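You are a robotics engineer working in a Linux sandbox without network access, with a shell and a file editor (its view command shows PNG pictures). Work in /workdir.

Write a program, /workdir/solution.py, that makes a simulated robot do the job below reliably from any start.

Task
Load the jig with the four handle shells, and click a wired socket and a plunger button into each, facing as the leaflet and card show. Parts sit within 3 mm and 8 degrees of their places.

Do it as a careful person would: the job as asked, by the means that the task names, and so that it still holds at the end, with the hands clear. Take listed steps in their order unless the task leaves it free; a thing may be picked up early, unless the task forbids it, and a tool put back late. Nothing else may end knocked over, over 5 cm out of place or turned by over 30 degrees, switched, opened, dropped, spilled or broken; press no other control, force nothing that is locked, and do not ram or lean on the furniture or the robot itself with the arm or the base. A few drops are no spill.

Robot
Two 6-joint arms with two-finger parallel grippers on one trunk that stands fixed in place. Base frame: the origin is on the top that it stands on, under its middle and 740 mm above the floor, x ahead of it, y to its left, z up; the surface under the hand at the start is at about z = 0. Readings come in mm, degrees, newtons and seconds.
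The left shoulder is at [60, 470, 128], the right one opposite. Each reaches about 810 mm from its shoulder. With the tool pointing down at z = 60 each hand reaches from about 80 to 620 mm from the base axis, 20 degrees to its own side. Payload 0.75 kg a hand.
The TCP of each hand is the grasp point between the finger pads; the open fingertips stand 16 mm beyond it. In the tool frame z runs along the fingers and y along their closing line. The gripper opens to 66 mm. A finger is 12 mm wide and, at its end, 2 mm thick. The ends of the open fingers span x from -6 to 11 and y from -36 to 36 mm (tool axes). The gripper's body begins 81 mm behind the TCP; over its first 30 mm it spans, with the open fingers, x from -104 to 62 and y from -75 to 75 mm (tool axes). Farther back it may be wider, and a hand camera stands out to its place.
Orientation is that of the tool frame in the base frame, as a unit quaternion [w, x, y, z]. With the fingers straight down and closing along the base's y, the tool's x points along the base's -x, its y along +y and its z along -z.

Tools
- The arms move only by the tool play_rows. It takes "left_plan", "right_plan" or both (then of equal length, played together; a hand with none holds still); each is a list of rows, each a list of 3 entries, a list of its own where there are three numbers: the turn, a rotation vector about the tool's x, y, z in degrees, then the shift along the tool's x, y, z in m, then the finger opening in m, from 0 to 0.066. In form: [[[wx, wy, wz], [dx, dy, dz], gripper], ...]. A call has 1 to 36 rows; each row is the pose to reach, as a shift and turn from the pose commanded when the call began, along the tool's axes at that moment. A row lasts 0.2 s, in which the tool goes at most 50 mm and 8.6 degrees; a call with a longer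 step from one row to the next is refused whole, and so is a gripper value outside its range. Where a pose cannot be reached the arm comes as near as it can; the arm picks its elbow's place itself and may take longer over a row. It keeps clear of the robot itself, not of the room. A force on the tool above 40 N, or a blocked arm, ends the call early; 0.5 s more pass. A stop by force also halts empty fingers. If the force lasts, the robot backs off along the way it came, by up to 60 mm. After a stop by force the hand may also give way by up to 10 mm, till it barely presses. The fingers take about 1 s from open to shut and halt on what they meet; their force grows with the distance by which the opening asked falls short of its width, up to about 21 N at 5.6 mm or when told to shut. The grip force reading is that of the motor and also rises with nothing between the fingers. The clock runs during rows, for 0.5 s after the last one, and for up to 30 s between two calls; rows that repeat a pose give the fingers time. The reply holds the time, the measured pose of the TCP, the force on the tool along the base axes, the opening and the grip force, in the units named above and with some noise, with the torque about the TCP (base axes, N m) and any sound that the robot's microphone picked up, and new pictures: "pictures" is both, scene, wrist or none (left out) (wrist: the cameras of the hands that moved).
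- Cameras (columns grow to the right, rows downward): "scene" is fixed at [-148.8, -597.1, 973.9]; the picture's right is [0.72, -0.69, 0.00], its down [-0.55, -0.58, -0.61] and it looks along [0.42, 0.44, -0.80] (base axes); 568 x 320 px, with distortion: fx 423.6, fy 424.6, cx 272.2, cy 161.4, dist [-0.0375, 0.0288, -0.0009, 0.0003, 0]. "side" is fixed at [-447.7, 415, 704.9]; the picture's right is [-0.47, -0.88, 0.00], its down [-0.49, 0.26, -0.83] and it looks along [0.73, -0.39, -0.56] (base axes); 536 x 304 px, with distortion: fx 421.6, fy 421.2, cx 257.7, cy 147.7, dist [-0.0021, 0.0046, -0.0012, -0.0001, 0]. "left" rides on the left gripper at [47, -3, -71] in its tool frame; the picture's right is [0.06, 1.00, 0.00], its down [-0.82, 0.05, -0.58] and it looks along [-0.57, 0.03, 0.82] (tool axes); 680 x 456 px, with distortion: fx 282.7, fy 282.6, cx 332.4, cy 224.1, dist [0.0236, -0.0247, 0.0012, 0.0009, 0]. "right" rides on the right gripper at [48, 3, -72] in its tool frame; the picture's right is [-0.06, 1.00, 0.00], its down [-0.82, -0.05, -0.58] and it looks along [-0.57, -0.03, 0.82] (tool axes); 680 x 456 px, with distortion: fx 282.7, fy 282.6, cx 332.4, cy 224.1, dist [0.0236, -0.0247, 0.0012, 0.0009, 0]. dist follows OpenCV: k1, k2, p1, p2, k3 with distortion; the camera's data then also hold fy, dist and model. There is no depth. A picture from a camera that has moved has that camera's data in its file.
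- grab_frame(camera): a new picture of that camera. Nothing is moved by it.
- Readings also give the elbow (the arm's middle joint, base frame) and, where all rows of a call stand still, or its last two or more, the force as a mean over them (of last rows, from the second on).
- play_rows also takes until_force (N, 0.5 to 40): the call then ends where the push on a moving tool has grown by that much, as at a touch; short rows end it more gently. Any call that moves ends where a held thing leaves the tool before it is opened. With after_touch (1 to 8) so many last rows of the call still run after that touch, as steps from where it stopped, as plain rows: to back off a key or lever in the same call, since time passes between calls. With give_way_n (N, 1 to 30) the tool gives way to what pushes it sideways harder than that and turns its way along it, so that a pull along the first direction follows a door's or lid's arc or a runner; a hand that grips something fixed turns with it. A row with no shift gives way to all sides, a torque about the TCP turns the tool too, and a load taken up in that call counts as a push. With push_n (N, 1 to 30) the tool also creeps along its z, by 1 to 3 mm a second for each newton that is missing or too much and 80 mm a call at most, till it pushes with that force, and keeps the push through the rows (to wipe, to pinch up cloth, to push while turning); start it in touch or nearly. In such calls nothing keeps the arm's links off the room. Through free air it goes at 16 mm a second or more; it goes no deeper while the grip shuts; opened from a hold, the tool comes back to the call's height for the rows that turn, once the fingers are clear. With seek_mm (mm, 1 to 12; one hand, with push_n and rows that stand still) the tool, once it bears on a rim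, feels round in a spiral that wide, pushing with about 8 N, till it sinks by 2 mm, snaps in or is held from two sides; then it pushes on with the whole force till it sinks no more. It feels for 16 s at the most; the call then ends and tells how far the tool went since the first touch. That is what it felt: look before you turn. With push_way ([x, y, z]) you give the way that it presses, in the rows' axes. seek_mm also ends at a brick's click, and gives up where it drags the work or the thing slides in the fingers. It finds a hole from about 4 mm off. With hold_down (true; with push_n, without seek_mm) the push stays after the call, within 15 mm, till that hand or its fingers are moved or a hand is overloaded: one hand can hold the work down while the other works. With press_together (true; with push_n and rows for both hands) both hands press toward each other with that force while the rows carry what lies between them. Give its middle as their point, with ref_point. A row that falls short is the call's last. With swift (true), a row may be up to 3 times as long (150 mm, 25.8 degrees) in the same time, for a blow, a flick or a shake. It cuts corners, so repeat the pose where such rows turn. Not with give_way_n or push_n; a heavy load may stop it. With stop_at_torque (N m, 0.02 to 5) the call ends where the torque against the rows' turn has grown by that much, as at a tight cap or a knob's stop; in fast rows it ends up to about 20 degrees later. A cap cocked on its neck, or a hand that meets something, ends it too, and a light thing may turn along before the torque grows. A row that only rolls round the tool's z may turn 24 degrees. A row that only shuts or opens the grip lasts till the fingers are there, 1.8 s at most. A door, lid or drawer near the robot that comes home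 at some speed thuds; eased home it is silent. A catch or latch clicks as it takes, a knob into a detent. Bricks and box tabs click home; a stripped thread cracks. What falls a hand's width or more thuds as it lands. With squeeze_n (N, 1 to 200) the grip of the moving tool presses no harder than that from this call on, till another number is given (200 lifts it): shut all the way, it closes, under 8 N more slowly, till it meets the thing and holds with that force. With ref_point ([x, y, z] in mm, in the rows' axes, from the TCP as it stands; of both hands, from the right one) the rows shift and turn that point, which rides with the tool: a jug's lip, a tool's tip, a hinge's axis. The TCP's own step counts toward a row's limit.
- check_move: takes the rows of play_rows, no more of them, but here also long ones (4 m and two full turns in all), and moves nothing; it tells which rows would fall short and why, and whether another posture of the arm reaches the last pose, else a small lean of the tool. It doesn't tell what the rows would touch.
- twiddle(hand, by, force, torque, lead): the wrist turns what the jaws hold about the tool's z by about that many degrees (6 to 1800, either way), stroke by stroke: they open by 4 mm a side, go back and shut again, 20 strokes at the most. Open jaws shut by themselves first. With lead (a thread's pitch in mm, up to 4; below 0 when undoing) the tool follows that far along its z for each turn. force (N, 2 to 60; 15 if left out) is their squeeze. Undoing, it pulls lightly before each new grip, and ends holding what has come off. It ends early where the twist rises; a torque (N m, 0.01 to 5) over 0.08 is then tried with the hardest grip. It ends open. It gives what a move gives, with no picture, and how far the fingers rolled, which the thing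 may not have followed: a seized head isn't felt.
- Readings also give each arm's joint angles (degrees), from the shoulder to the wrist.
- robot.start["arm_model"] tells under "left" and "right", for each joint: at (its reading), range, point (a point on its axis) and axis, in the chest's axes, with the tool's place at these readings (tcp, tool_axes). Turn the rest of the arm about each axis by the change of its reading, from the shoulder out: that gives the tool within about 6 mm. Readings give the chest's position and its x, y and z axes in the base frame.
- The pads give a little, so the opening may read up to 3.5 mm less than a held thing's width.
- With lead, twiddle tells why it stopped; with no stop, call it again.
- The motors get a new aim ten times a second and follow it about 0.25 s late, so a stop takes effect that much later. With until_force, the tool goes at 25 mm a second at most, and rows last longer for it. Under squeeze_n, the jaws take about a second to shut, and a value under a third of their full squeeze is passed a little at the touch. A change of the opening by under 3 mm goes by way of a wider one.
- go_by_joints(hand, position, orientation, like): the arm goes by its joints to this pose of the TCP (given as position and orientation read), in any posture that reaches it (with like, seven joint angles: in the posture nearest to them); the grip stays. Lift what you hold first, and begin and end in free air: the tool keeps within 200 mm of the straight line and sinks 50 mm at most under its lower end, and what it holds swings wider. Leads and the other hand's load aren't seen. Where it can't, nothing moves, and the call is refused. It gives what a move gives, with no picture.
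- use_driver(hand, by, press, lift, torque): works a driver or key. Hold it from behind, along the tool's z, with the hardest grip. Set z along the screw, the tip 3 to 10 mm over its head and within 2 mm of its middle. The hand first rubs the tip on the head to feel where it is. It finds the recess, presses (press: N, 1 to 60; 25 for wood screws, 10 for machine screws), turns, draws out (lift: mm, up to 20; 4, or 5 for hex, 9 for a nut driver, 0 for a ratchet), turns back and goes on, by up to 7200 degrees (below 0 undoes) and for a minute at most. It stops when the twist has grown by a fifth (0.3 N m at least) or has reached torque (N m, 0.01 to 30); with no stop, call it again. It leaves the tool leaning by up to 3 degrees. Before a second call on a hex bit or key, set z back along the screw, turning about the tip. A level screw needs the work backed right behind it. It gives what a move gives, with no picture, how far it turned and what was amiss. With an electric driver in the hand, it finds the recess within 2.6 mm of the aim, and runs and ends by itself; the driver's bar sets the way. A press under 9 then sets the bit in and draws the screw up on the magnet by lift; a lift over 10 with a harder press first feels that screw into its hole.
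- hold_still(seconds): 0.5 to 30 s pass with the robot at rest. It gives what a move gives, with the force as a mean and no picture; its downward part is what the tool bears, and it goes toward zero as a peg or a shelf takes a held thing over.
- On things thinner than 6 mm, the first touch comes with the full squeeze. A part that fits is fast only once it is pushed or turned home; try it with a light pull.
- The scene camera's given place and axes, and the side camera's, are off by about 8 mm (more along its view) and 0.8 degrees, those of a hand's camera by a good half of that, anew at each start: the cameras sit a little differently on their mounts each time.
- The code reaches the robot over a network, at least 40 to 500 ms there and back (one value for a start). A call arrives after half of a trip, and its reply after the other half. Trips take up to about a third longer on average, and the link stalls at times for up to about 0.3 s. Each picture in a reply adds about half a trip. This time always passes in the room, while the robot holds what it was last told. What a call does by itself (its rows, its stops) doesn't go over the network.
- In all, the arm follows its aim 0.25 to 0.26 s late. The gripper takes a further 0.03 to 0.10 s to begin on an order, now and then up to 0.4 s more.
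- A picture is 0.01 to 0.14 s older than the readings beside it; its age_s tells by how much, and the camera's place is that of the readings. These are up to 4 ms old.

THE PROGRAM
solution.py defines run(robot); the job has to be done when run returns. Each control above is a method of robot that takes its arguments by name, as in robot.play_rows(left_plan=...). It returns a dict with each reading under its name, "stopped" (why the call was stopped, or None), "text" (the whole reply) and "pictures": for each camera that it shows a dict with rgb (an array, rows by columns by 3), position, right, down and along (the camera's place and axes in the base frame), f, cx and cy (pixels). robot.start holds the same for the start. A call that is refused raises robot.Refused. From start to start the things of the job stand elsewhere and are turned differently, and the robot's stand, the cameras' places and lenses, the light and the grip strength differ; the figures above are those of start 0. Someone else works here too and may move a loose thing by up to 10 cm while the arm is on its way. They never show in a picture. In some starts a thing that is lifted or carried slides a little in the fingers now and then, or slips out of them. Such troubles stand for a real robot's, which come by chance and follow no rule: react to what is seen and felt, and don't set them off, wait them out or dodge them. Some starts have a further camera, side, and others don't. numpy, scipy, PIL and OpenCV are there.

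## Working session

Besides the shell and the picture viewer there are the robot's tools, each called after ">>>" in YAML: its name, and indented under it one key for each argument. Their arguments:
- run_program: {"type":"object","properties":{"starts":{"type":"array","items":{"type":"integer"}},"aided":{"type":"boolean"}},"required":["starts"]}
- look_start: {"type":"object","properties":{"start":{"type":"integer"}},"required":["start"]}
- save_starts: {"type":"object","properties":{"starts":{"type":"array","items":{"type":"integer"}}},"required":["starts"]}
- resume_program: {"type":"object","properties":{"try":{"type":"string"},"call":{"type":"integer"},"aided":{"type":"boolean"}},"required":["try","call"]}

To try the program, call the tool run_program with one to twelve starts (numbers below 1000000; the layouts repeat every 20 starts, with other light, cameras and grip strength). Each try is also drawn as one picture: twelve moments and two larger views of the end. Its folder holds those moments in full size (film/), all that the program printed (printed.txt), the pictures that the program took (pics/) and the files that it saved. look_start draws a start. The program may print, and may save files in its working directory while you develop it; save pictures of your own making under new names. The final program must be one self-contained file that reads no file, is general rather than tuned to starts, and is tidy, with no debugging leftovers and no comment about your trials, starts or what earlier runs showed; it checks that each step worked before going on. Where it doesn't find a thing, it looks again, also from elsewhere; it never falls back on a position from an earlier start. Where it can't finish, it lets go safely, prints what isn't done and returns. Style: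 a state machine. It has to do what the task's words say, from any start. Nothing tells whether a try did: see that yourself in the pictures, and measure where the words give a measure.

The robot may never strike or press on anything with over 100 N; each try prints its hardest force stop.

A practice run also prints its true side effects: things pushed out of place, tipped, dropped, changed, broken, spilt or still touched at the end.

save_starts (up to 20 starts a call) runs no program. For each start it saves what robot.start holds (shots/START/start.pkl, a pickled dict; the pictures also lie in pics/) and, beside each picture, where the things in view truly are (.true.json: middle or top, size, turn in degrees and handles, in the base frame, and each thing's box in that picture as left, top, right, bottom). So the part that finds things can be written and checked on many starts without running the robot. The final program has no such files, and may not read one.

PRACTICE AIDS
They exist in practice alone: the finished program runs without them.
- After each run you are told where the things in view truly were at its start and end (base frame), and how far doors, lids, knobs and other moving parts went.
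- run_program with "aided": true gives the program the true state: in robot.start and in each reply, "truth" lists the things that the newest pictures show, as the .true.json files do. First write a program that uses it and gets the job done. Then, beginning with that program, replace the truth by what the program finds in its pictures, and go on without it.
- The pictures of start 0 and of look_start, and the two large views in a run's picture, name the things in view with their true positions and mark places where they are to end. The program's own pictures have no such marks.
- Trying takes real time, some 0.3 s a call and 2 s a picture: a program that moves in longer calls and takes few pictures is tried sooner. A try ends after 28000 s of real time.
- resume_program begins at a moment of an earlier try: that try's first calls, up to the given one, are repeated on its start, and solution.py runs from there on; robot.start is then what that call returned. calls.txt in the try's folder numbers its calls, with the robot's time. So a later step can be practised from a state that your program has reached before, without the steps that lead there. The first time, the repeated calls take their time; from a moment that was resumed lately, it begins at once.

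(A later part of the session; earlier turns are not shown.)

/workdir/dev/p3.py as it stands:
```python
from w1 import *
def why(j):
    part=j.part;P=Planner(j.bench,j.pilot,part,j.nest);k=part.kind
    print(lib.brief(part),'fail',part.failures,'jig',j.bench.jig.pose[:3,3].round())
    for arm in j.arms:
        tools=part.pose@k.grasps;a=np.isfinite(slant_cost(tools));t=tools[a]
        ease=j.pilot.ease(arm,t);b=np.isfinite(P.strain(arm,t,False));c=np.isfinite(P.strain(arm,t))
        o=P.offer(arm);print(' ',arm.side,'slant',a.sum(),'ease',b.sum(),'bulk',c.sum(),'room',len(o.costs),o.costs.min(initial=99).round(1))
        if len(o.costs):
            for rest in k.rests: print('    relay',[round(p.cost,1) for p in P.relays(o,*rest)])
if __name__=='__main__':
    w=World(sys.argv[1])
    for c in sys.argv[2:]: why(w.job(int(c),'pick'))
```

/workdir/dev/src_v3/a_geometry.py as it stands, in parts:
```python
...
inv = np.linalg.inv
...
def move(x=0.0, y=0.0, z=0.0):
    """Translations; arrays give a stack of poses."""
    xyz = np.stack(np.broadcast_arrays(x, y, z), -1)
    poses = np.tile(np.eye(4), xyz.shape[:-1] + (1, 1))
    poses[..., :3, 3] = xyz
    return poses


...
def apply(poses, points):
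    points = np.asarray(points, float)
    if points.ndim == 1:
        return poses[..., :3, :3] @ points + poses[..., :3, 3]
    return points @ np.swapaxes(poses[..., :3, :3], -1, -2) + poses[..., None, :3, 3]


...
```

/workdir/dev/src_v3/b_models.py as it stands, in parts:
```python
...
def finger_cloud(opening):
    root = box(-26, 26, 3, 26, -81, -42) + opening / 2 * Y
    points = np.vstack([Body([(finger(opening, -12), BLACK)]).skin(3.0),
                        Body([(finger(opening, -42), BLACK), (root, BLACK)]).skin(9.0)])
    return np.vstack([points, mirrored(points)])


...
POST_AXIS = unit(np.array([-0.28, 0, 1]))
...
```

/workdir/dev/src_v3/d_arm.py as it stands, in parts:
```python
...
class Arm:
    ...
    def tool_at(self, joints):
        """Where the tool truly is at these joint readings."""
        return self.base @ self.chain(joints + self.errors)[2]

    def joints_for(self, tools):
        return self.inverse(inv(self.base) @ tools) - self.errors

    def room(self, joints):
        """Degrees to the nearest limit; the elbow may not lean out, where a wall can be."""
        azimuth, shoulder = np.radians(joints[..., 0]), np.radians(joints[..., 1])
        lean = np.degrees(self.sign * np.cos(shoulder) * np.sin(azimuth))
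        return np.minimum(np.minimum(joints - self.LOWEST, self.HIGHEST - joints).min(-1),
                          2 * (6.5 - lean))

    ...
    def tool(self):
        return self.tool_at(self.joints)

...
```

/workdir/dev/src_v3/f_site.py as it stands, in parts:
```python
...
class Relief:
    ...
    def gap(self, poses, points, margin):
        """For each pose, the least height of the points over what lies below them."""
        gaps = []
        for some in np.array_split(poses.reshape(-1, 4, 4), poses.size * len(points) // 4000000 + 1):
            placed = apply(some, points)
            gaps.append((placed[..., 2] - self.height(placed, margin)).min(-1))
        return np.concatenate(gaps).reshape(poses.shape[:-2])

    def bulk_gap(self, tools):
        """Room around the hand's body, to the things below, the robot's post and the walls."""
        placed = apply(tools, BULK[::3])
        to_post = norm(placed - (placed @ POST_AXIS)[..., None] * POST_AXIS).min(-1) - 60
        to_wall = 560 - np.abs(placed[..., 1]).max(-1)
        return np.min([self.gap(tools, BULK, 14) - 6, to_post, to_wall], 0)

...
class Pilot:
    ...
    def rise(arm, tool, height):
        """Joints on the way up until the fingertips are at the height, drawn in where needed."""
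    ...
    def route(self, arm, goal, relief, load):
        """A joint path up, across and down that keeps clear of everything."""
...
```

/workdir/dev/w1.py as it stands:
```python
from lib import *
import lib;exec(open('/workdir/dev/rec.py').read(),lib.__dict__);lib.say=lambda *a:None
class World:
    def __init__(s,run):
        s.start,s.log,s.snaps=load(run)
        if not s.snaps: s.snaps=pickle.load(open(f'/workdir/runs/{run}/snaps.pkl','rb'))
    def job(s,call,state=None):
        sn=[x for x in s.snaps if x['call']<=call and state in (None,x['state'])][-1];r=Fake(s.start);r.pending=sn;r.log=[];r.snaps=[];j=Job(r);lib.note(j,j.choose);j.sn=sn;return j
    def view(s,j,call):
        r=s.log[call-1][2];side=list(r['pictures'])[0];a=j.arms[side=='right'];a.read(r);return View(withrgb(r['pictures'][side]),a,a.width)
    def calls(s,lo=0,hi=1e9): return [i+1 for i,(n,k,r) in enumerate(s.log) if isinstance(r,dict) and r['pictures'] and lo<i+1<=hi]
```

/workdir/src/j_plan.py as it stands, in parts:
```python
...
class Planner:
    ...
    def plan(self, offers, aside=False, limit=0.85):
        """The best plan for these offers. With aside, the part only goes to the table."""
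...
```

```bash
cd /workdir/dev; cat > r1.py <<'E'
from w1 import *
w=World('032_start99');j=w.job(187,'carry');arm=j.plan.arm;P=j.pilot
print(arm.joints, arm.tool[:3,3], 'room',arm.room(arm.joints), arm.shoulder, POST_AXIS)
relief=j.bench.relief(without=j.part);goal=move(z=38)@j.plan.place@inv(j.held);load=apply(j.held,j.part.body.feet)
print('goal',arm.joints_for(goal))
cloud = np.vstack([finger_cloud(round(max(arm.width, arm.opening)))[::3], load])
least = relief.bulk_gap(np.array([arm.tool, goal])).min() - 3;print('least',least)
for height, drawn_in in ((70, 0), (100, 0), (150, 0), (220, 0), (150, 0.5), (150, 1), (300, 1)):
    up, down = P.rise(arm, arm.tool, height), P.rise(arm, goal, height)[::-1]
    ends = np.array([up[-1], down[0]])
    tucked = ends + drawn_in * (P.TUCKED - ends) * [0, 1, 1, 1, 1, 0]
    knots = [ends[0], *tucked, ends[1]]
    across = np.vstack([np.linspace(a, b, int(np.abs(b - a).max() / 2) + 2) for a, b in zip(knots, knots[1:])])
    upright = arm.tool_at(np.vstack([up, down]))
    print(height,drawn_in,relief.gap(arm.tool_at(across), cloud, 14).min(),relief.bulk_gap(arm.tool_at(across)).min(),relief.bulk_gap(upright).min(),arm.room(np.vstack([up, across, down])).min())
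path=P.route(arm,goal,relief,load);print(path)
for c in range(186,190): print(c+1,w.log[c][0],w.log[c][2]['text'][:400] if w.log[c][0]=='check_move' else '')
E
python r1.py; grep -n 'POST' ../src/b_models.py
```

```text
[-110.19  -78.36  112.18   -2.41   28.53    4.49] [-89.18  85.34  84.29] room 13.531591786917417 [ 60.  469.7 128.1] [-0.27  0.    0.96]
goal [-88.22 -49.63  70.03  27.35  75.37 -97.02]
least -7.784135380750918
70 0 -48.8950925712323 -59.06412420961858 -4.905608060142342 13.531591786917453
100 0 -16.412324100650977 -58.35762241919282 -7.635412987506122 13.531591786917453
150 0 37.132240978623756 -59.32596675390454 -9.562437183418098 13.531591786917453
220 0 112.01538576521457 -45.570429239071366 -9.522188595134295 13.531591786917453
150 0.5 71.38734403272608 -28.254763460548713 -9.562437183418098 13.531591786917453
150 1 110.53299978751187 -9.562437183418098 -9.562437183418098 13.531591786917453
300 1 176.5331697931287 -1.424231844813086 -9.537262384945706 7.719370170315926
None
187 play_rows 
188 play_rows 
189 play_rows 
190 play_rows 
128:POST_FOOT = Body([(prism(arc(0, 0, 54), 0, 38), BLACK), (prism(arc(-5, 0, 38), 0, 85), BLACK)])
129:POST_AXIS = unit(np.array([-0.28, 0, 1]))
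130:POST = Body([(np.vstack([prism(arc(0, 0, 30), 0, 0) + h * POST_AXIS for h in (60, 420)]), BLACK)])
```

```bash
cd /workdir/dev; grep -n 'TROUBLE' ../runs/032_start86/dev.txt | cut -c1-150; grep -n -B4 -m2 'no way to handle' ../runs/032_start86/dev.txt | cut -c1-200;  grep -n 'part ' ../runs/032_start86/dev.txt | head -14| cut -c1-150
```

```text
24:[94] TROUBLE there is no way to handle a wired socket where it is 
30:[102] TROUBLE there is no way to handle a wired socket where it is 
38:[125] TROUBLE the fingers don't get around the handle shell 
146:[327] TROUBLE the handle shell is not where it was 
198:[401] TROUBLE the handle shell doesn't go into its place 
250:[544] TROUBLE there is no way to handle a wired socket where it is 
268:[590] TROUBLE there is no way to handle a wired socket where it is 
340:[723] TROUBLE there is no way to handle a wired socket where it is 
390:[821] TROUBLE there is no way to handle a wired socket where it is 
396:[829] TROUBLE there is no way to handle a wired socket where it is 
20-[85] == choose None None None
21-[85] == look wired socket 3 None
22-[94]   look [326.4 -92.9   1.7] y-141 up [0.59 0.68 0.45] score 0.62 n 331 moved [-0.26 -0.43  0.07 -0.92  0.41  0.86]
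23-[94] == pick wired socket 3 None
24:[94] TROUBLE there is no way to handle a wired socket where it is 
--
26-[95] == choose wired socket 3 None
27-[95] == look wired socket 3 None
28-[102]   look [326.3 -92.9   1.7] y-142 up [0.59 0.69 0.42] score 0.62 n 350 moved [-0.18 -0.3  -0.12  1.32 -0.64 -0.37]
29-[102] == pick wired socket 3 None
30:[102] TROUBLE there is no way to handle a wired socket where it is 
8:[85]   part handle shell [488.7 259.7  14.1] y125 up [ 0.   -0.01  1.  ]
9:[85]   part handle shell [ 69.2 102.7  13.7] y-178 up [0.01 0.04 1.  ]
10:[85]   part handle shell [295.9 135.6  19. ] y2 up [-0.02 -0.25  0.97]
11:[85]   part handle shell [362.3 236.7  23.1] y-92 up [ 0.   -0.01  1.  ]
12:[85]   part wired socket [ 369.5 -191.2    0.9] y-28 up [0.5  0.06 0.86]
13:[85]   part wired socket [ 332.  -227.6    0.8] y148 up [ 0.48 -0.    0.88]
14:[85]   part wired socket [326.6 -93.2   2.1] y-142 up [0.58 0.69 0.43]
15:[85]   part wired socket [  51.7 -334.7    1.9] y36 up [0.48 0.02 0.88]
16:[85]   part plunger button [ 256.5 -224.8    8.8] y62 up [ 0.01 -0.01  1.  ]
17:[85]   part plunger button [ 401.5 -287.9    7.8] y-97 up [0.   0.02 1.  ]
18:[85]   part plunger button [352.5 -76.9   9.3] y-95 up [0.01 0.   1.  ]
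19:[85]   part plunger button [ 245.3 -399.3    8.9] y-41 up [-0.01  0.02  1.  ]
211:[489]   part handle shell [470.2 281.3  13.6] y24 up [-0. -0.  1.]
212:[489]   part wired socket [ 368.9 -191.5    0.9] y-26 up [ 0.48 -0.01  0.88]
```

```bash
cd /workdir/dev; python p3.py 032_start86 94 829; cat q1.py; python q1.py 032_start86 85 102 "(326,-93,5)" 45;  sed -n 1,75p ../src/b_models.py | grep -n -A32 'PLUG =' | head -50
```

```text
[326.4 -92.9   2.2] y-141 up [0.59 0.68 0.45] fail 0 jig [222. -44.  10.]
  left slant 500 ease 172 bulk 23 room 0 99.0
  right slant 500 ease 472 bulk 39 room 0 99.0
[326.4 -93.2   2.2] y-142 up [0.58 0.69 0.44] fail 6 jig [222. -44.  10.]
  left slant 500 ease 194 bulk 0 room 0 99.0
  right slant 500 ease 470 bulk 0 room 0 99.0
from lib import *
def pics(run,lo,hi):
    s,log,_=load(run);return [(i+1,c,withrgb(p),r) for i,(n,k,r) in enumerate(log) if isinstance(r,dict) and lo<=i+1<=hi for c,p in r['pictures'].items()]
def crop(p,pt,r,k):
    d=np.array([p['right'],p['down'],p['along']])@(np.array(pt)-p['position']);u,v=p['cx']+p['f']*d[0]/d[2],p['cy']+p['f']*d[1]/d[2]
    im=cv2.warpAffine(p['rgb'][:,:,::-1].copy(),np.float32([[k,0,k*(r-u)],[0,k,k*(r-v)]]),(int(2*r*k),)*2,flags=cv2.INTER_CUBIC);return im
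if __name__=='__main__':
    run,lo,hi=sys.argv[1],int(sys.argv[2]),int(sys.argv[3]);pt=eval(sys.argv[4]);r=int(sys.argv[5]) if len(sys.argv)>5 else 70
    P=pics(run,lo,hi)[:6];print([(p[0],p[1]) for p in P]);mont([crop(p[2],pt,r,210/r) for p in P],3,OUT)
[(85, 'left'), (90, 'right'), (94, 'right'), (98, 'right'), (102, 'right')]
70:PLUG = np.array([-29.26, 12.97, 18.06])
71-
72-
73-def wire(points, material):
74-    solids = []
75-    for a, b in zip(points, points[1:]):
```

View /workdir/v/m.png

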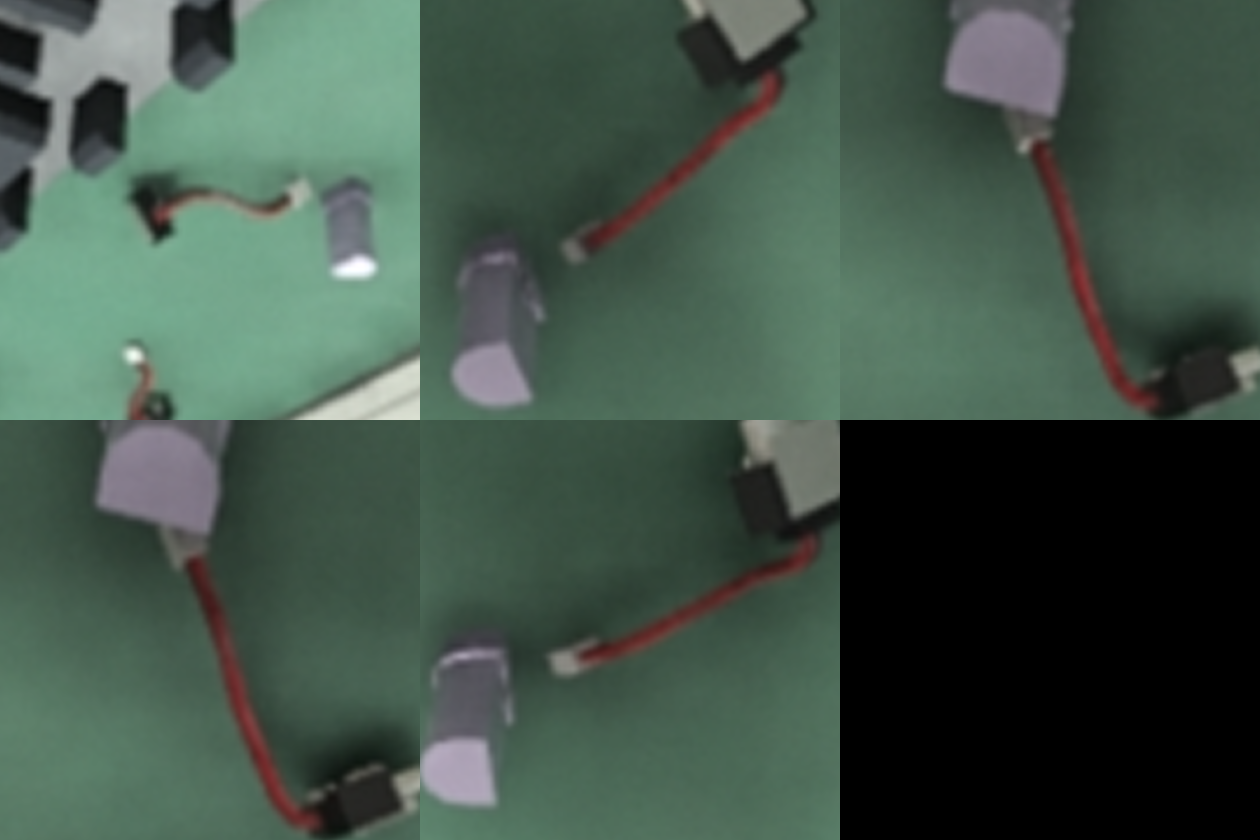

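```bash
cd /workdir; sed -n 60,105p src/b_models.py; sed -n 106,133p src/b_models.py | cut -c1-170; cat shots/6/pics/*scene*.true.json 2>/dev/null | head -c 1200
```

```text
            box(20, 27.8, 6.45, 7.8, 1, 7.2)]
    rest = [box(-52.3, -50.9, -20, 20, 0, 27), box(-51, 27.9, -20.5, 20.5, 0, 1.8),
            box(27.75, 29.4, -13.1, 13.1, 0, 7.55), prism(arc(12.8, 15.5, 2.2, 0, 315, 8), 1, 16.4),
            box(19, 20, -7.8, 7.8, 1, 7.2), box(12.6, 13.55, -20.5, -7.55, 1, 6.3),
            box(26.2, 27, -20.5, -7.55, 1, 6.3), box(13.5, 26.2, -8.3, -7.55, 1, 6.3)]
    return Body([(solid, PURPLE) for solid in half + [mirrored(h) for h in half] + rest])


LEAD = np.array([(0.37, 0.77, 12.7), (-2.68, 0.65, 14.67), (-9.26, 1.25, 15.18), (-13.91, 5.07, 16.36),
                 (-18.66, 11.69, 17.45), (-22.42, 13.7, 17.77), (-26.8, 13.67, 17.8)])
PLUG = np.array([-29.26, 12.97, 18.06])


def wire(points, material):
    solids = []
        along = unit(b - a)
        across = unit(np.cross(along, Z))
        ring = arc(0, 0, 0.76, 0, 315, 8) @ np.array([across, np.cross(along, across)])
        solids.append((np.vstack([a - 0.2 * along + ring, b + 0.2 * along + ring]), material))
    return solids


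def make_socket():
    """Origin: under the snout, which goes in first; the lead leaves along -x."""
    return Body([(box(-2.7, 2.7, -6.07, 6.07, 4.0, 10.1), BLACK),
                 (box(-1.83, 0.38, -3.26, 3.26, 9, 12.2), BLACK),
                 (box(-2.58, 2.8, -4.82, 4.82, 2.0, 9.96), METAL),
                 (box(-1.64, 1.86, -4.2, 4.2, 0, 2.1), METAL),
                 (box(-2.39, 2.39, -2.23, 2.23, -1.09, 1.09) + PLUG, WHITE)]
                + wire(LEAD, RED) + wire(LEAD - 1.23 * Y, BLACK))


def make_button():
    """Origin: under the middle of the foot; the flat side faces -y."""
    def section(radius, middle, flat):
        return np.vstack([arc(0, middle, radius, 0, 180, 9), [[-radius, flat], [radius, flat]]])
    return Body([(prism(section(5.3, -1.0, -4.3), 0, 4), PURPLE),
                 (prism(section(4.6, -0.6, -3.86), 3.5, 19.15), PURPLE)])


def make_board(width):
    """A printed board that leans back from its front edge at y = -96."""
    corners = [[x, y, z] for x in (-width / 2, width / 2) for y, z in ((-96, 0), (96, 0), (57, 265))]
    return Body([(np.array(corners, float), WHITE)])


@functools.lru_cache(maxsize=64)
def finger_cloud(opening):
    root = box(-26, 26, 3, 26, -81, -42) + opening / 2 * Y
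    points = np.vstack([Body([(finger(opening, -12), BLACK)]).skin(3.0),
                        Body([(finger(opening, -42), BLACK), (root, BLACK)]).skin(9.0)])
    return np.vstack([points, mirrored(points)])


JIG, SHELL, SOCKET, BUTTON = make_jig(), make_shell(), make_socket(), make_button()
LEAFLET, CARD = make_board(420), make_board(220)
TRAY = Body([(box(-75, 75, -145, 145, 0, 10), WHITE)]
            + [(wall * side, WHITE) for side in ([1, 1, 1], [-1, -1, 1])
               for wall in (box(69, 75, -145, 145, 9, 16), box(-70, 70, 139, 145, 9, 16))])
BLOCK = Body([(box(-50, 50, -87, 87, 0, 12), BLACK)]
             + [(pocket + y * Y, BLACK) for y in (-63, -21, 21, 63)
                for pocket in (box(-11.5, -2, -8.5, 8.5, 11, 18), box(24, 38, -6.5, 6.5, 11, 18),
                               box(-39, -34, 10.5, 16, 11, 28))])
# The hand behind the fingers: rail, camera, bracket and wrist.
BULK = Body([(box(-29, 29, -75, 75, -105, -81), BLACK), (box(30, 60, -13, 13, -90, -60), BLACK),
             (box(-104, -25, -25, 25, -148, -95), BLACK),
             (box(-35, 35, -35, 35, -220, -105), BLACK)]).skin(18.0)
POST_FOOT = Body([(prism(arc(0, 0, 54), 0, 38), BLACK), (prism(arc(-5, 0, 38), 0, 85), BLACK)])
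POST_AXIS = unit(np.array([-0.28, 0, 1]))
POST = Body([(np.vstack([prism(arc(0, 0, 30), 0, 0) + h * POST_AXIS for h in (60, 420)]), BLACK)])
ARM_FOOT = Body([(prism(arc(0, 0, 102), 0, 22), BLACK), (prism(arc(0, 0, 58), 0, 150), BLACK)])


{"time_s": 0.0, "things": [{"name": "handle shell", "centre": [65.0, 103.0, 14.0], "size": [105.0, 44.0, 27.0], "yaw": -178.0, "tilt": 0, "foot_top_z": [0.0, 27.0], "box": [265, 242, 314, 288]}, {"name": "handle shell", "centre": [485.0, 258.0, 14.0], "size": [105.0, 44.0, 27.0], "yaw": 125.0, "tilt": 0, "foot_top_z": [0.0, 27.0], "box": [119, 174, 156, 209]}, {"name": "handle shell", "centre": [292.0, 134.0, 19.0], "size": [105.0, 44.0, 27.0], "yaw": 2.0, "tilt": 14, "foot_top_z": [-1.0, 38.0], "box": [199, 194, 239, 231]}, {"name": "handle shell", "centre": [359.0, 235.0, 24.0], "size": [105.0, 44.0, 27.0], "yaw": -92.0, "tilt": 0, "foot_top_z": [10.0, 37.0], "box": [142, 197, 191, 230]}, {"name": "wired socket", "centre": [326.0, -229.0, 2.0], "size": [34.0, 21.0, 19.0], "yaw": 148.0, "tilt": 29, "foot_top_z": [-14.0, 19.0], "box": [318, 151, 324, 160]}, {"name": "plunger button", "centre": [251.0, -226.0, 10.0], "size": [11.0, 9.0, 19.0], "yaw": 60.0, "tilt": 0, "foot_top_z": [0.0, 19.0], "box": [337, 162, 341, 170]}, {"name": "wired socket", "centre": [322.0, -94.0, 3.0], "size": [34.0, 21.0, 19.0], "yaw": -143.0, "tilt": 65, "foot_top_z": [-19.0, 24.0], "box": [277, 171, 293,
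```

```bash
cd /workdir/dev; for r in 93 98; do echo == $r; grep -n 'TROUBLE' ../runs/032_start$r/dev.txt | cut -c1-150;  grep -B3 -m1 'no way to handle' ../runs/032_start$r/dev.txt | cut -c1-200; done; grep -A40 -m1 'no way to handle' ../runs/032_start98/dev.txt | cut -c1-160 | head -24
```

```text
== 93
178:[452] TROUBLE the shell isn't seen in nest 4 
319:[717] TROUBLE the shell isn't seen in nest 1 
346:[769] TROUBLE the shell isn't seen in nest 1 
475:[1047] TROUBLE the right arm has no free way to a pose 
483:[1063] TROUBLE the plunger button is not where it was 
500:[1108] TROUBLE there is no way to handle a plunger button where it is 
506:[1116] TROUBLE there is no way to handle a plunger button where it is 
512:[1124] TROUBLE there is no way to handle a plunger button where it is 
518:[1132] TROUBLE there is no way to handle a plunger button where it is 
524:[1140] TROUBLE there is no way to handle a plunger button where it is 
[1099] == look plunger button 0 right
[1108]   look [ 367.8 -318.2    3. ] y-157 up [ 0.99 -0.11 -0.05] score 0.65 n 125 moved [-0.21 -0.82 -0.02  2.04 -2.13 96.23]
[1108] == pick plunger button 0 right
[1108] TROUBLE there is no way to handle a plunger button where it is 
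== 98
67:[243] TROUBLE the plunger button is not gripped as it should be 
328:[854] TROUBLE there is no way to handle a wired socket where it is 
[845] == look wired socket 3 None
[854]   look [330.7 -27.    3.2] y-9 up [0.42 0.33 0.84] score 0.53 n 5 moved [-0.38  0.33  0.29 -0.97 -3.44 -4.01]
[854] == pick wired socket 3 None
[854] TROUBLE there is no way to handle a wired socket where it is 
[854] TROUBLE there is no way to handle a wired socket where it is 
[854] == recover wired socket 3 None
[855] == choose wired socket 3 None
[855] == look wired socket 3 None
[871] == search wired socket 3 None
[883] == survey wired socket 3 None
[955]   fixture [637.08   2.01 132.54] -90
[955]   fixture [ 584.02 -381.98  132.57] -92
[955]   fixture [350.73 280.64   7.89] -90
[955]   fixture [ 326.17 -257.85   13.97] -93
[955]   part plunger button [ 163.8 -119.4    9.9] y63 up [-0.    0.01  1.  ]
[955]   part plunger button [ 462.7 -349.5    9.4] y-88 up [0.01 0.03 1.  ]
[955]   part plunger button [ 252.  -219.6   16.3] y13 up [-0.3  -0.95 -0.02]
[955]   part plunger button [ 435.5 -134.7    9.5] y-4 up [-0.01 -0.01  1.  ]
[955] == choose None 3 None
[955] == survey None 3 None
[1032]   fixture [637.08   2.06 132.57] -90
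[1032]   fixture [ 584.91 -383.13  132.53] -92
[1032]   fixture [350.61 280.97   7.89] -90
[1032]   fixture [ 326.45 -258.16   13.97] -93
[1032]   part plunger button [ 462.5 -349.2    9.9] y-88 up [-0.04  0.02  1.  ]
[1032]   part plunger button [ 163.7 -119.5    9.5] y63 up [-0.    0.01  1.  ]
[1032]   part plunger button [ 252.3 -219.9   16.1] y13 up [-0.26 -0.97 -0.01]
[1032]   part plunger button [ 435.7 -134.8    9.6] y-4 up [-0.  0.  1.]
```

```bash
cd /workdir/dev; grep  'part wired\|socket . None' ../runs/032_start98/dev.txt | cut -c1-120 | head -20; sed -n 455,499p ../runs/032_start93/dev.txt | cut -c1-170; python p3.py 032_start93 1108;  python q1.py 032_start93 1099 1124 "(368,-318,3)" 45
```

```text
[85]   part wired socket [289.7  39.2  11.3] y110 up [0.49 0.   0.87]
[85]   part wired socket [187.8   8.1   1.3] y168 up [0.49 0.01 0.87]
[85]   part wired socket [451.3  18.6   1.4] y-177 up [0.48 0.01 0.88]
[145]   part wired socket [290.   39.2  12.1] y111 up [ 0.46 -0.02  0.89]
[145]   part wired socket [188.2   8.2   1.9] y168 up [0.48 0.02 0.88]
[145]   part wired socket [450.9  19.    2.4] y-176 up [ 0.48 -0.02  0.88]
[145] == look wired socket 3 None
[152] == pick wired socket 3 None
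[501] == look wired socket 0 None
[512] == pick wired socket 0 None
[571] == look wired socket 1 None
[579] == pick wired socket 1 None
[659] == look wired socket 2 None
[671] == pick wired socket 2 None
[845]   part wired socket [331.  -28.7   3.5] y-4 up [0.39 0.32 0.86]
[845] == look wired socket 3 None
[854] == pick wired socket 3 None
[854] == recover wired socket 3 None
[855] == choose wired socket 3 None
[855] == look wired socket 3 None
[1013] == carry plunger button 1 right
[1017] == insert plunger button 1 right
[1018]   held 0.61 0.61 n 35 w 8.1 [ 0.11 -0.18  0.31 -0.26  0.42  0.05] tip [-0.29  2.69 12.39]
[1018]   jig 0.72 n 203 [ 0.18  0.48  0.43 -0.13  0.06  0.05]
[1018]   shell 0.75 n 427 [ 0.75  0.6  -0.01 -0.01  0.01 -0.01]
[1021]   held 0.61 0.61 n 35 w 8.1 [ 0.1   0.12 -0.54 -0.02  0.24  0.09] tip [-0.44  2.57 12.93]
[1021]   jig 0.69 n 178 [ 0.28  0.52  0.07 -0.06  0.05  0.05]
[1021]   shell 0.74 n 412 [ 0.71  0.62  0.02 -0.02  0.01  0.  ]
[1029]    at [ 0.22 -1.69  6.24] 0
[1030]    at [1.16 1.89 4.59] 0
[1031]    at [0.68 0.6  3.32] 0
[1032]    at [ 0.45 -0.16  2.23] 0
[1033]    end [-0.31 -0.79 -1.12] h11.8 1
[1033] == release plunger button 1 right
[1035] == press plunger button 1 right
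[1035] == choose plunger button 1 right
[1035] == look plunger button 0 None
[1044]   look [ 312.7 -330.2    3.1] y-45 up [-0.05  1.   -0.03] score 0.55 n 121 moved [  0.82  -1.45  -0.19  -0.56  -1.89 -73.27]
[1044] == pick plunger button 0 None
[1044]   plan right cost 7.4 w 9.2/18.7 tip [ 0.   0.5 11.5] back [0.   0.79 0.61] camx [ 0.   0.6 -0.8] slant 39/46 -> nest None [ 368.2 -329.    10. ] y168 up [0.   0.1
[1047] TROUBLE the right arm has no free way to a pose 
[1047] == recover plunger button 0 right
[1047] == choose plunger button 0 right
[1047] == look plunger button 0 None
[1055]   look [ 312.7 -329.9    3.9] y58 up [-0.99 -0.02 -0.17] score 0.50 n 150 moved [ -1.03   1.46  -0.06   2.51  10.15 -88.77]
[1055] == pick plunger button 0 None
[1055]   plan right cost 25.0 w 19.1/28.6 tip [ 0.  -0.2  9.6] back [-0.71  0.71 -0.  ] camx [ 0.7  0.7 -0. ] slant 47/45 -> nest None [ 358.5 -329.     4.3] y-96 up [0. 
[1063]   hover 0.26 n 63 [-0.34 -0.13  0.22] [ 0.27 -0.26 -0.01]
[1063] TROUBLE the plunger button is not where it was 
[1063] == recover plunger button 0 right
[1064] == choose plunger button 0 right
[1064] == look plunger button 0 None
[1072]   look [ 312.3 -330.     3.1] y-44 up [-0.04  1.   -0.03] score 0.63 n 124 moved [ 3.12  0.46  0.76 -2.8  -9.22 89.33]
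[1072] == pick plunger button 0 None
[1072]   plan right cost 17.2 w 9.2/18.7 tip [ 0.  -1.1  8.8] back [0. 1. 0.] camx [-0. -0.  1.] slant 3/0 -> nest None [ 368.  -317.6    4.3] y0 up [0. 1. 0.] ease 107.6
[1078]   hover 0.73 n 76 [ 0.04  0.03 -0.37] [ 0.08 -0.05  0.32]
[1086]   grasp miss [ 0.32 -0.58 -0.18] width 9.2
[1089]   held 0.73 0.73 n 45 w 9.2 [ 0.08 -0.91  0.23 -0.46 -0.17 -0.01] tip [-0.05 -0.1   8.91]
[1089] == carry plunger button 0 right
[1091] == set_down plunger button 0 right
[1092]   held 0.70 0.70 n 46 w 9.2 [ 0.    0.46  0.45 -0.09 -0.08 -0.22] tip [-0.04 -0.58  8.47]
[1097]   down [-0.01 -0.16  0.69]
[1099] == look plunger button 0 right
[1108]   look [ 367.8 -318.2    3. ] y-157 up [ 0.99 -0.11 -0.05] score 0.65 n 125 moved [-0.21 -0.82 -0.02  2.04 -2.13 96.23]
[1108] == pick plunger button 0 right
[ 367.8 -318.2    3.9] y-157 up [ 0.99 -0.11 -0.05] fail 2 jig [215.   5.  10.]
  left slant 32 ease 0 bulk 0 room 0 99.0
  right slant 32 ease 28 bulk 14 room 14 1.8
    relay []
    relay []
    relay []
[(1104, 'right'), (1108, 'right'), (1112, 'right'), (1116, 'right'), (1120, 'right'), (1124, 'right')]
```

View /workdir/v/m.png

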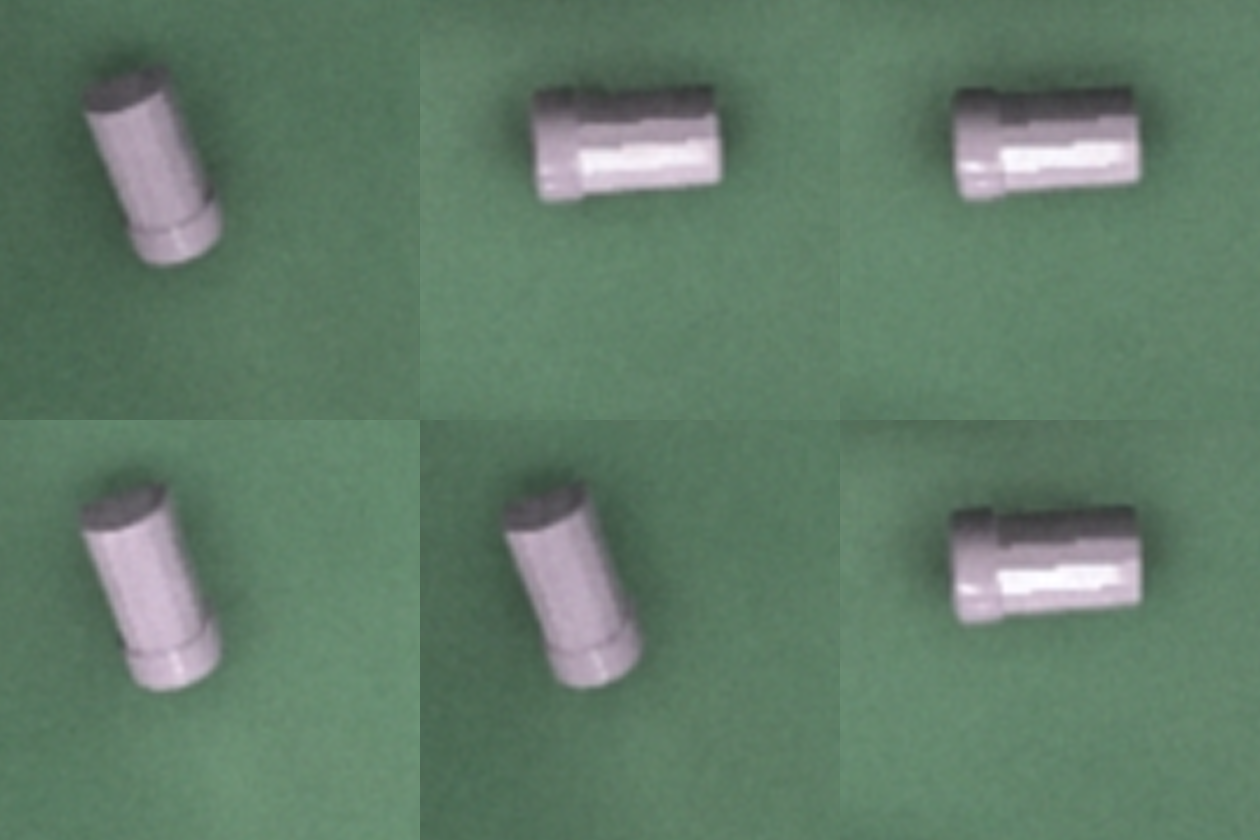

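```bash
cd /workdir; cat src/g_find.py; sed -n 1,265p src/c_vision.py
```

```text
# --------------------------------------------------------------------------- finding things

TABLE = (-200, 800, -600, 600)


def fuse(views, image_of, z, scale, area=TABLE):
    """The mean over the views of an image that each gives, resampled on the level z."""
    total, count = 0, 0.7
    for view in views:
        values, shown = top_view(view, image_of(view), z, area, scale)
        total, count = total + values * shown, count + shown
    return (total / count).astype(np.float32)


def matches(chart, solids, values, yaws, scale, count):
    """Level poses at which a stencil best matches a chart of the table."""
    radius = norm(np.vstack(solids)[:, :2]).max()
    scores = np.array([correlate(chart, stencil(solids, values, yaw, scale, radius)) for yaw in yaws])
    return [move(TABLE[0] + row * scale, TABLE[2] + column * scale) @ turn(Z, yaws[layer])
            for layer, row, column in peaks_of(scores, int(24 / scale), count)]


def find_fixture(body, tint, views):
    """The tray, the parts block or one of the boards, each of which stands on the table."""
    width, depth, height = body.corners.max(0)
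    board = height > 100
    back = 70 - depth if board else depth
    solids = [box(-width - 16, width + 16, -depth - 16, back + 16 * (not board), 0, 0),
              box(-width, width, -depth, back, 0, 0)]
    chart = fuse(views, lambda view: view.tint(tint) - view.tint("table"), 0 if board else 8, 4)

    def outline(edges):
        on_face = np.abs(edges.points @ [0, 1, -153 / 265] + depth) < 1
        return (edges.outer == OPEN_AIR) & (on_face if board else edges.points[:, 2] < 17)

    fits = [Fit(body, pose, views, (9, 6, 4, 2.5), (pose, (20, 20, 0.1, 0.05, 0.05, 5)),
                select=outline, step=12, slack=1.0)
            for pose in matches(chart, solids, [-1.5, 1], np.arange(-138, -41, 3), 4, 6)]
    return max(fits, key=lambda fit: fit.score * np.sqrt(fit.count), default=None)


class Looks:
    """What a sort of part looks like.

    marks are (tint, points, weight), the leading one first; attitudes are those it may rest in,
    give or take sway; twins are the turns that leave it looking nearly the same; least is the
    lowest score of a fit that is believed.
    """

    name = body = sign = marks = attitudes = None
    twins, sway, blur, step, least = [np.eye(4)], (14, 14, 14), 2.0, 2.5, 0.25

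    @staticmethod
    def select(edges):
        return edges.weights > 0

    def likeness(self, poses, views, ground):
        """How well the pictures have the part's colours where each pose would put them."""
        result = -0.12 * np.minimum(np.abs(ground.gap(poses, self.body.feet, 0)) / 5, 1)
        for tint, points, weight in self.marks:
            placed = apply(poses, points)
            for view in views:
                pixels = view.pixels(placed)
                values = ((lookup(view.tint(tint), pixels) - 0.4) * view.shows(pixels)).mean(-1)
                if tint == self.marks[0][0]:
                    # A part that is seen end on explains less of the picture.
                    rays = unit(placed[..., 0, :] - view.eye)[..., None, :]
                    across = norm(np.cross(placed - placed.mean(-2, keepdims=True), rays))
                    values *= (across ** 2).mean(-1) ** 0.5 / norm(points.std(0))
                result = result + weight * values / len(views) / 0.6
        return result

    def hints(self, views, area=TABLE, count=12):
        """Points at which the pictures agree best on a patch of the part's tint."""
        scale, levels = self.blur * 0.75, np.arange(3, 45, 2 * self.blur)
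        charts = [fuse(views, lambda view: view.tint(self.sign), z, scale, area) for z in levels]
        scores = np.array([cv2.GaussianBlur(c, (0, 0), 1.3) - cv2.GaussianBlur(c, (0, 0), 5) for c in charts])
        return [np.array([area[0] + row * scale, area[2] + column * scale, levels[layer]])
                for layer, row, column in peaks_of(scores, 4, count)]

    def climb(self, hint, views, ground):
        """Poses near a hint, climbed at random toward the best likeness."""
        random, points = np.random.default_rng(0), self.marks[0][1]
        middle, size = points.mean(0), points.std(0).max()
        anchors = (points[random.integers(len(points), size=12000)] - middle) * random.random((12000, 1)) ** 0.5
        poses = (move(*(hint + random.normal(size=(12000, 3)) * self.blur * 0.6).T)
                 @ np.resize(self.attitudes, (12000, 4, 4)) @ move(*-anchors.T))
        scores = self.likeness(poses @ move(*-middle), views, ground)
        for keep, spread in zip((200, 120, 80, 60, 40, 30, 24, 16), 0.72 ** np.arange(8)):
            poses = poses[np.argsort(-scores)[:keep]]
            steps = random.normal(size=(keep, 50, 6)) * spread * np.r_[np.full(3, size * 0.2), self.sway]
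            steps[:, 0] = 0
            trials = poses[:, None] @ nudge(steps)
            scores = self.likeness(trials @ move(*-middle), views, ground)
            poses, scores = trials[np.arange(keep), scores.argmax(1)], scores.max(1)
        distinct = []
        for pose in poses[np.argsort(-scores)]:
            if all(angle_between(pose, other) > 8 for other in distinct):
                distinct.append(pose)
        return np.array(distinct) @ move(*-middle)

    def fit(self, pose, views, screens=(), spreads=(3, 3, 3, 10, 10, 10), reaches=(4, 2.5, 1.5)):
        return Fit(self.body, pose, views, reaches, (pose, spreads), screens, self.select, self.step,
                   0.6 if len(views) > 1 else 0.01)

    def identify(self, hint, views, ground, screens=()):
        """The best fit of the part near a hint."""
        around = hint + box(-1, 1, -1, 1, -0.3, 0.3) * self.blur * 3
        shown = [view.shows(view.pixels(around)).mean() * ground.in_sight(view.eye, hint, 30)
                 / norm(view.eye - hint) for view in views]
        views = [views[index] for index in np.argsort(shown)[:-6:-1] if shown[index] > 0]
        if not views:
            return None
        fits = [self.fit(seed, views, screens) for seed in self.climb(hint, views, ground)[:6]]
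        for _ in range(2):
            best = max(fits, key=Fit.merit)
            fits += [self.fit(best.pose @ twin, views, screens) for twin in self.twins]
        best = max(fits, key=Fit.merit)
        best.likeness = self.likeness(best.pose, views, ground)
        return best


# --------------------------------------------------------------------------- pictures

class View:
    """A picture with its camera. For a hand camera, pose follows the calibration."""

    def __init__(self, picture, arm=None, opening=None):
        self.rgb = picture["rgb"]
        self.image = cv2.GaussianBlur(self.rgb.astype(np.float32), (0, 0), 0.6)
        self.focal = np.array([picture["f"], picture.get("fy", picture["f"])])
        self.middle = np.array([picture["cx"], picture["cy"]]) - 0.5
        self.lens = np.array(picture.get("dist", np.zeros(5)), float)
        self.pose = frame(picture["position"], [picture[k] for k in ("right", "down", "along")])
        self.arm, self.opening, self.tints = arm, opening, {}
        self.free = np.zeros(self.rgb.shape[:2], np.uint8)
        self.free[3:-3, 3:-3] = 1
        if arm is not None:
            self.joints = arm.inverse(self.pose @ inv(arm.told_mount))
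            self.update()

    def update(self):
        self.pose = self.arm.tool_at(self.joints) @ self.arm.mount
        self.free[3:-3, 3:-3] = 1
        covered = np.zeros_like(self.free)
        for solid in (finger(self.opening, -42), box(-60, 22, 2, 60, -62, -42) + self.opening / 2 * Y):
            for corners in (solid, mirrored(solid)):
                inside = apply(inv(self.arm.mount), corners)
                pixels = inside[:, :2] / np.maximum(inside[:, 2:], 3) * self.focal + self.middle
                cv2.fillConvexPoly(covered, cv2.convexHull(pixels.round().astype(np.int32)), 1)
        self.free[cv2.dilate(covered, np.ones((7, 7), np.uint8)) > 0] = 0

    def placed(self, pose):
        """The same picture with the camera's pose given in another frame."""
        other = copy.copy(self)
        other.pose = pose
        return other

    @property
    def eye(self):
        return self.pose[:3, 3]

    def project(self, inside):
        """Pixels of points given in the camera's own frame."""
        depth = np.maximum(inside[..., 2], 1e-3)
        x, y = inside[..., 0] / depth, inside[..., 1] / depth
        k1, k2, p1, p2 = self.lens[:4]
        r = np.minimum(x * x + y * y, 2.6)
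        gain = 1 + k1 * r + k2 * r * r
        bent = np.stack([x * gain + 2 * p1 * x * y + p2 * (r + 2 * x * x),
                         y * gain + 2 * p2 * x * y + p1 * (r + 2 * y * y)], -1)
        return np.clip(bent * self.focal + self.middle, -9000, 9000)

    def pixels(self, points):
        return self.project(apply(inv(self.pose), points))

    def rays(self, pixels):
        matrix = np.r_[np.c_[np.diag(self.focal), self.middle], [Z]]
        flat = cv2.undistortPoints(np.array(pixels, float).reshape(-1, 1, 2), matrix, self.lens)
        return unit(np.c_[flat[:, 0], np.ones(len(flat))] @ self.pose[:3, :3].T)

    def on_level(self, pixels, z):
        rays = self.rays(pixels)
        return self.eye + rays * ((z - self.eye[2]) / np.minimum(rays[:, 2:], -1e-3))

    def shows(self, pixels):
        return lookup(self.free, pixels) > 0

    def without(self, things, margin=2):
        """The same picture with these things masked out."""
        other, covered = copy.copy(self), np.zeros_like(self.free)
        for thing in things:
            inside = apply(inv(self.pose) @ thing.pose, thing.body.skin(25.0))
            pixels = self.project(inside[inside[:, 2] > 0.4 * norm(inside[:, :2])])
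            if len(pixels):
                cv2.fillConvexPoly(covered, cv2.convexHull(pixels.round().astype(np.int32)), 1)
        other.free = self.free * (cv2.dilate(covered, np.ones((2 * margin + 1,) * 2, np.uint8)) == 0)
        return other

    def tint(self, name):
        """A map from 0 to 1 of how much each pixel looks like the named stuff."""
        if name not in self.tints:
            self.tints[name] = tint_map(self.image, name).astype(np.float32)
        return self.tints[name]


def ramp(values, low, high):
    return np.clip((values - low) / (high - low), 0, 1)


def bumps(image, size):
    """What is narrower than size and brighter than its surroundings."""
    return cv2.morphologyEx(image, cv2.MORPH_TOPHAT, np.ones((size, size), np.uint8))


def tint_map(image, name):
    red, green, blue = np.moveaxis(image, -1, 0)
    violet = cv2.GaussianBlur((red + blue) / 2 - green, (0, 0), 0.7)
    if name == "red":
        return ramp(bumps(np.maximum(red - np.maximum(green, blue), -4), 13), 5, 25)
    if name == "purple":
        return ramp(violet / (green + 30), -0.1, 0.0) * 0.3 + ramp(violet / (green + 30), 0.02, 0.08) * 0.7
    if name == "lead":
        apart = cv2.distanceTransform((tint_map(image, "red") < 0.45).astype(np.uint8), cv2.DIST_L2, 3)
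        return 1 / (1 + apart / 3)
    if name == "speck":
        return ramp(bumps(np.maximum(violet, -10), 21), 3, 18)
    if name == "spot":
        return ramp(bumps(np.maximum(cv2.GaussianBlur(violet, (0, 0), 0.7), -12), 61), 2, 8)
    table = ramp(violet / (green + 12), -0.06, -0.12)
    light = green / np.average(green, weights=table + 1e-3)
    return {"table": table, "pale": (1 - table) * ramp(light, 0.8, 1.1), "dark": ramp(light, 0.72, 0.55),
            "black": ramp(light, 0.5, 0.25)}[name]


def lookup(image, pixels):
    """Nearest-pixel values; beyond the border the border's."""
    columns = np.clip(pixels[..., 0] + 0.5, 0, image.shape[1] - 1).astype(int)
    rows = np.clip(pixels[..., 1] + 0.5, 0, image.shape[0] - 1).astype(int)
    return image[rows, columns]


def sample(image, pixels):
    """Interpolated values at a two-dimensional array of pixels."""
    return cv2.remap(image, pixels.astype(np.float32), None, cv2.INTER_LINEAR,
                     borderMode=cv2.BORDER_REPLICATE)


class Edges:
    """Points on the edges of a body that a view should show.

    screens are things that may hide some of them.
    """

    def __init__(self, body, pose, view, screens=(), step=4.0):
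        to_camera = inv(view.pose) @ pose
        eye = inv(to_camera)[:3, 3]
        facing = np.einsum("ekd,ed->ek", body.normals, eye - body.ends[:, 0]) > 0
        sharp = (body.normals[:, 0] * body.normals[:, 1]).sum(1) < 0.6
        inside = apply(to_camera, body.ends)
        which = np.nonzero(((facing[:, 0] != facing[:, 1]) | (facing.all(1) & sharp))
                           & (inside[..., 2] > 8).any(1))[0]
        ends = view.project(inside[which])
        lengths = np.minimum(norm(ends[:, 0] - ends[:, 1]), 150 * step) / step
        counts = np.maximum(lengths.round().astype(int), 1)
        share = (np.arange(counts.sum()) - np.repeat(counts.cumsum() - counts, counts) + 0.5)
        share /= np.repeat(counts, counts)
        edge, self.weights = np.repeat(which, counts), np.repeat(lengths / counts, counts)
        self.along = body.ends[edge, 1] - body.ends[edge, 0]
        self.points = body.ends[edge, 0] + self.along * share[:, None]
        self.outward = body.normals[edge].sum(1)
        self.pixels = view.project(apply(to_camera, self.points))
        self.keep(view.shows(self.pixels) & (self.weights > 0.1))

        distance, rays = norm(self.points - eye), unit(self.points - eye)
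        across = unit(np.cross(self.along, rays))
        across *= np.where((across * self.outward).sum(1) < 0, -1, 1)[:, None]
        ahead = view.project(apply(to_camera, self.points + 0.01 * unit(self.along))) - self.pixels
        aside = view.project(apply(to_camera, self.points + 0.01 * across)) - self.pixels
        self.normals = unit(ahead[:, ::-1] * [-1, 1])
        self.normals *= np.sign((self.normals * aside).sum(1))[:, None]
        probes = unit(np.vstack([rays - across * 0.001, rays + across * 0.003, rays]))
        depth, solid, normal = [a.reshape(3, len(rays), *a.shape[1:]) for a in body.cast(eye, probes)]
        self.inner, self.outer = np.where(solid[:2] < 0, OPEN_AIR, body.materials[solid[:2]])
        depth = np.minimum(depth, 1e4)
        self.brink = depth[1] - distance > 2
        real = (self.inner != self.outer) | self.brink | ((normal[0] * normal[1]).sum(1) < 0.75)
        real &= (depth[2] > distance - 0.2) & (solid[0] >= 0)
        for screen in screens:
            to_screen = inv(screen.pose) @ pose
            hidden = screen.body.cast(apply(to_screen, eye), probes @ to_screen[:3, :3].T)[0]
            real &= hidden.reshape(3, -1)[[0, 2]].min(0) > distance - 0.3
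        self.keep(real)

    def keep(self, which):
        for name, values in list(vars(self).items()):
            setattr(self, name, values[which])
        return self

    def signatures(self):
        """The colour step that is expected from the outer to the inner side of each point."""
        bold = np.isin(self.outer, (BLACK, RED)) & (self.inner != RED)
        steps = np.where(bold[:, None], -SIGNATURES[self.outer], SIGNATURES[self.inner])
        return steps * (self.inner != self.outer)[:, None]

    def search(self, view, reach):
        """How far along its normal each point's edge is seen, and how strong that edge is."""
        if len(self.pixels) == 0:
            return np.zeros(0), np.zeros(0)
        offsets = np.arange(-reach - 1.25, reach + 1.3, 0.5)
        line = self.pixels[:, None] + self.normals[:, None] * offsets[:, None]
        side = self.normals[:, None, ::-1] * [-1, 1]
        colours = sum(sample(view.image, line + k * side) for k in (-1, 0, 1)) / 3
        steps, offsets = colours[:, :-3] - colours[:, 3:], (offsets[:-3] + offsets[3:]) / 2
        strength = norm(steps) / np.sqrt(3)
        low, mid, high = strength[:, :-2], strength[:, 1:-1], strength[:, 2:]
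        right_way = np.einsum("nkc,nc->nk", steps[:, 1:-1], self.signatures()) >= 0
        peaks = np.where((mid >= low) & (mid >= high) & right_way, mid, 0)
        best = (np.sqrt(peaks) * np.exp(-0.5 * (offsets[1:-1] / reach) ** 2)).argmax(1)
        at = np.arange(len(best)), best
        fine = (low[at] - high[at]) / (2 * np.minimum(low[at] - 2 * mid[at] + high[at], -1e-6))
        return offsets[1:-1][best] + 0.5 * np.clip(fine, -1, 1), peaks[at]


class Fit:
    """Fits a body's pose to the edges in some views.

    prior is (pose, spreads along and about the body's axes); select thins out the edges.
    The result is in pose, score (the share of edges found in place), count and information.
    """

    def __init__(self, body, pose, views, reaches=(6, 4, 2.5, 1.5), prior=None, screens=(),
                 select=None, step=4.0, slack=0.6):
        self.pose, self.score, self.count = pose, 0.0, 0.0
        self.information = np.zeros((6, 6))
        self.views, self.slack = views, slack
        self.anchor, spreads = prior or (pose, (30, 30, 30, 30, 30, 30))
        self.stiffness = 1 / np.array(spreads, float) ** 2
        self.drifts = np.zeros((len(views), 2))
        for reach in reaches:
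            matches = []
            for view, drift in zip(views, self.drifts):
                edges = Edges(body, self.pose, view, screens, step)
                if select is not None:
                    edges.keep(select(edges))
                edges.pixels = edges.pixels + drift
                offsets, edges.strength = edges.search(view, reach)
                edges.targets = edges.pixels + edges.normals * offsets[:, None]
                matches.append(edges)
            self.count = sum(edges.weights.sum() for edges in matches)
            if self.count < 4:
                self.score = 0.0
                return
            for _ in range(3):
                self.improve(matches, max(reach / 4, 0.45))

    def merit(self):
        """Edges that are found count for the fit, and those that are missed against it."""
        return (self.score - 0.35) * self.count

    def improve(self, matches, scale):
        """One robust Gauss-Newton step. Each view may drift a little in its picture."""
        size = 6 + 2 * len(self.views)
        hessian, gradient, found = np.zeros((size, size)), np.zeros(size), 0.0
        for index, (view, edges) in enumerate(zip(self.views, matches)):
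            to_camera = inv(view.pose) @ self.pose
            inside = apply(to_camera, edges.points)
            misses = ((view.project(inside) + self.drifts[index] - edges.targets)
                      * edges.normals).sum(1)
            pull = np.c_[edges.normals, -(edges.normals * inside[:, :2]).sum(1) / inside[:, 2]]
            pull = (pull * view.focal[0] / inside[:, 2:]) @ to_camera[:3, :3]
            rows = np.zeros((len(misses), size))
            rows[:, :3], rows[:, 3:6] = pull, np.radians(np.cross(edges.points, pull))
            rows[:, 6 + 2 * index:8 + 2 * index] = edges.normals
            trust = edges.weights * edges.strength ** 2 / (edges.strength ** 2 + 7 ** 2)
            found += (trust * np.exp(-0.5 * (misses / 0.7) ** 2)).sum()
            weights = trust / (1 + (misses / scale) ** 2) ** 2 / scale ** 2
            hessian += rows.T @ (rows * weights[:, None])
            gradient += rows.T @ (weights * misses)
        self.score, self.information = found / self.count, hessian[:6, :6].copy()
        springs = np.r_[self.stiffness, np.full(size - 6, self.slack ** -2)]
        stretch = np.r_[twist_of(inv(self.anchor) @ self.pose), self.drifts.ravel()]
        change = -np.linalg.solve(hessian + np.diag(springs), gradient + springs * stretch)
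        self.pose = self.pose @ nudge(change[:6])
        self.drifts += change[6:].reshape(-1, 2)
```

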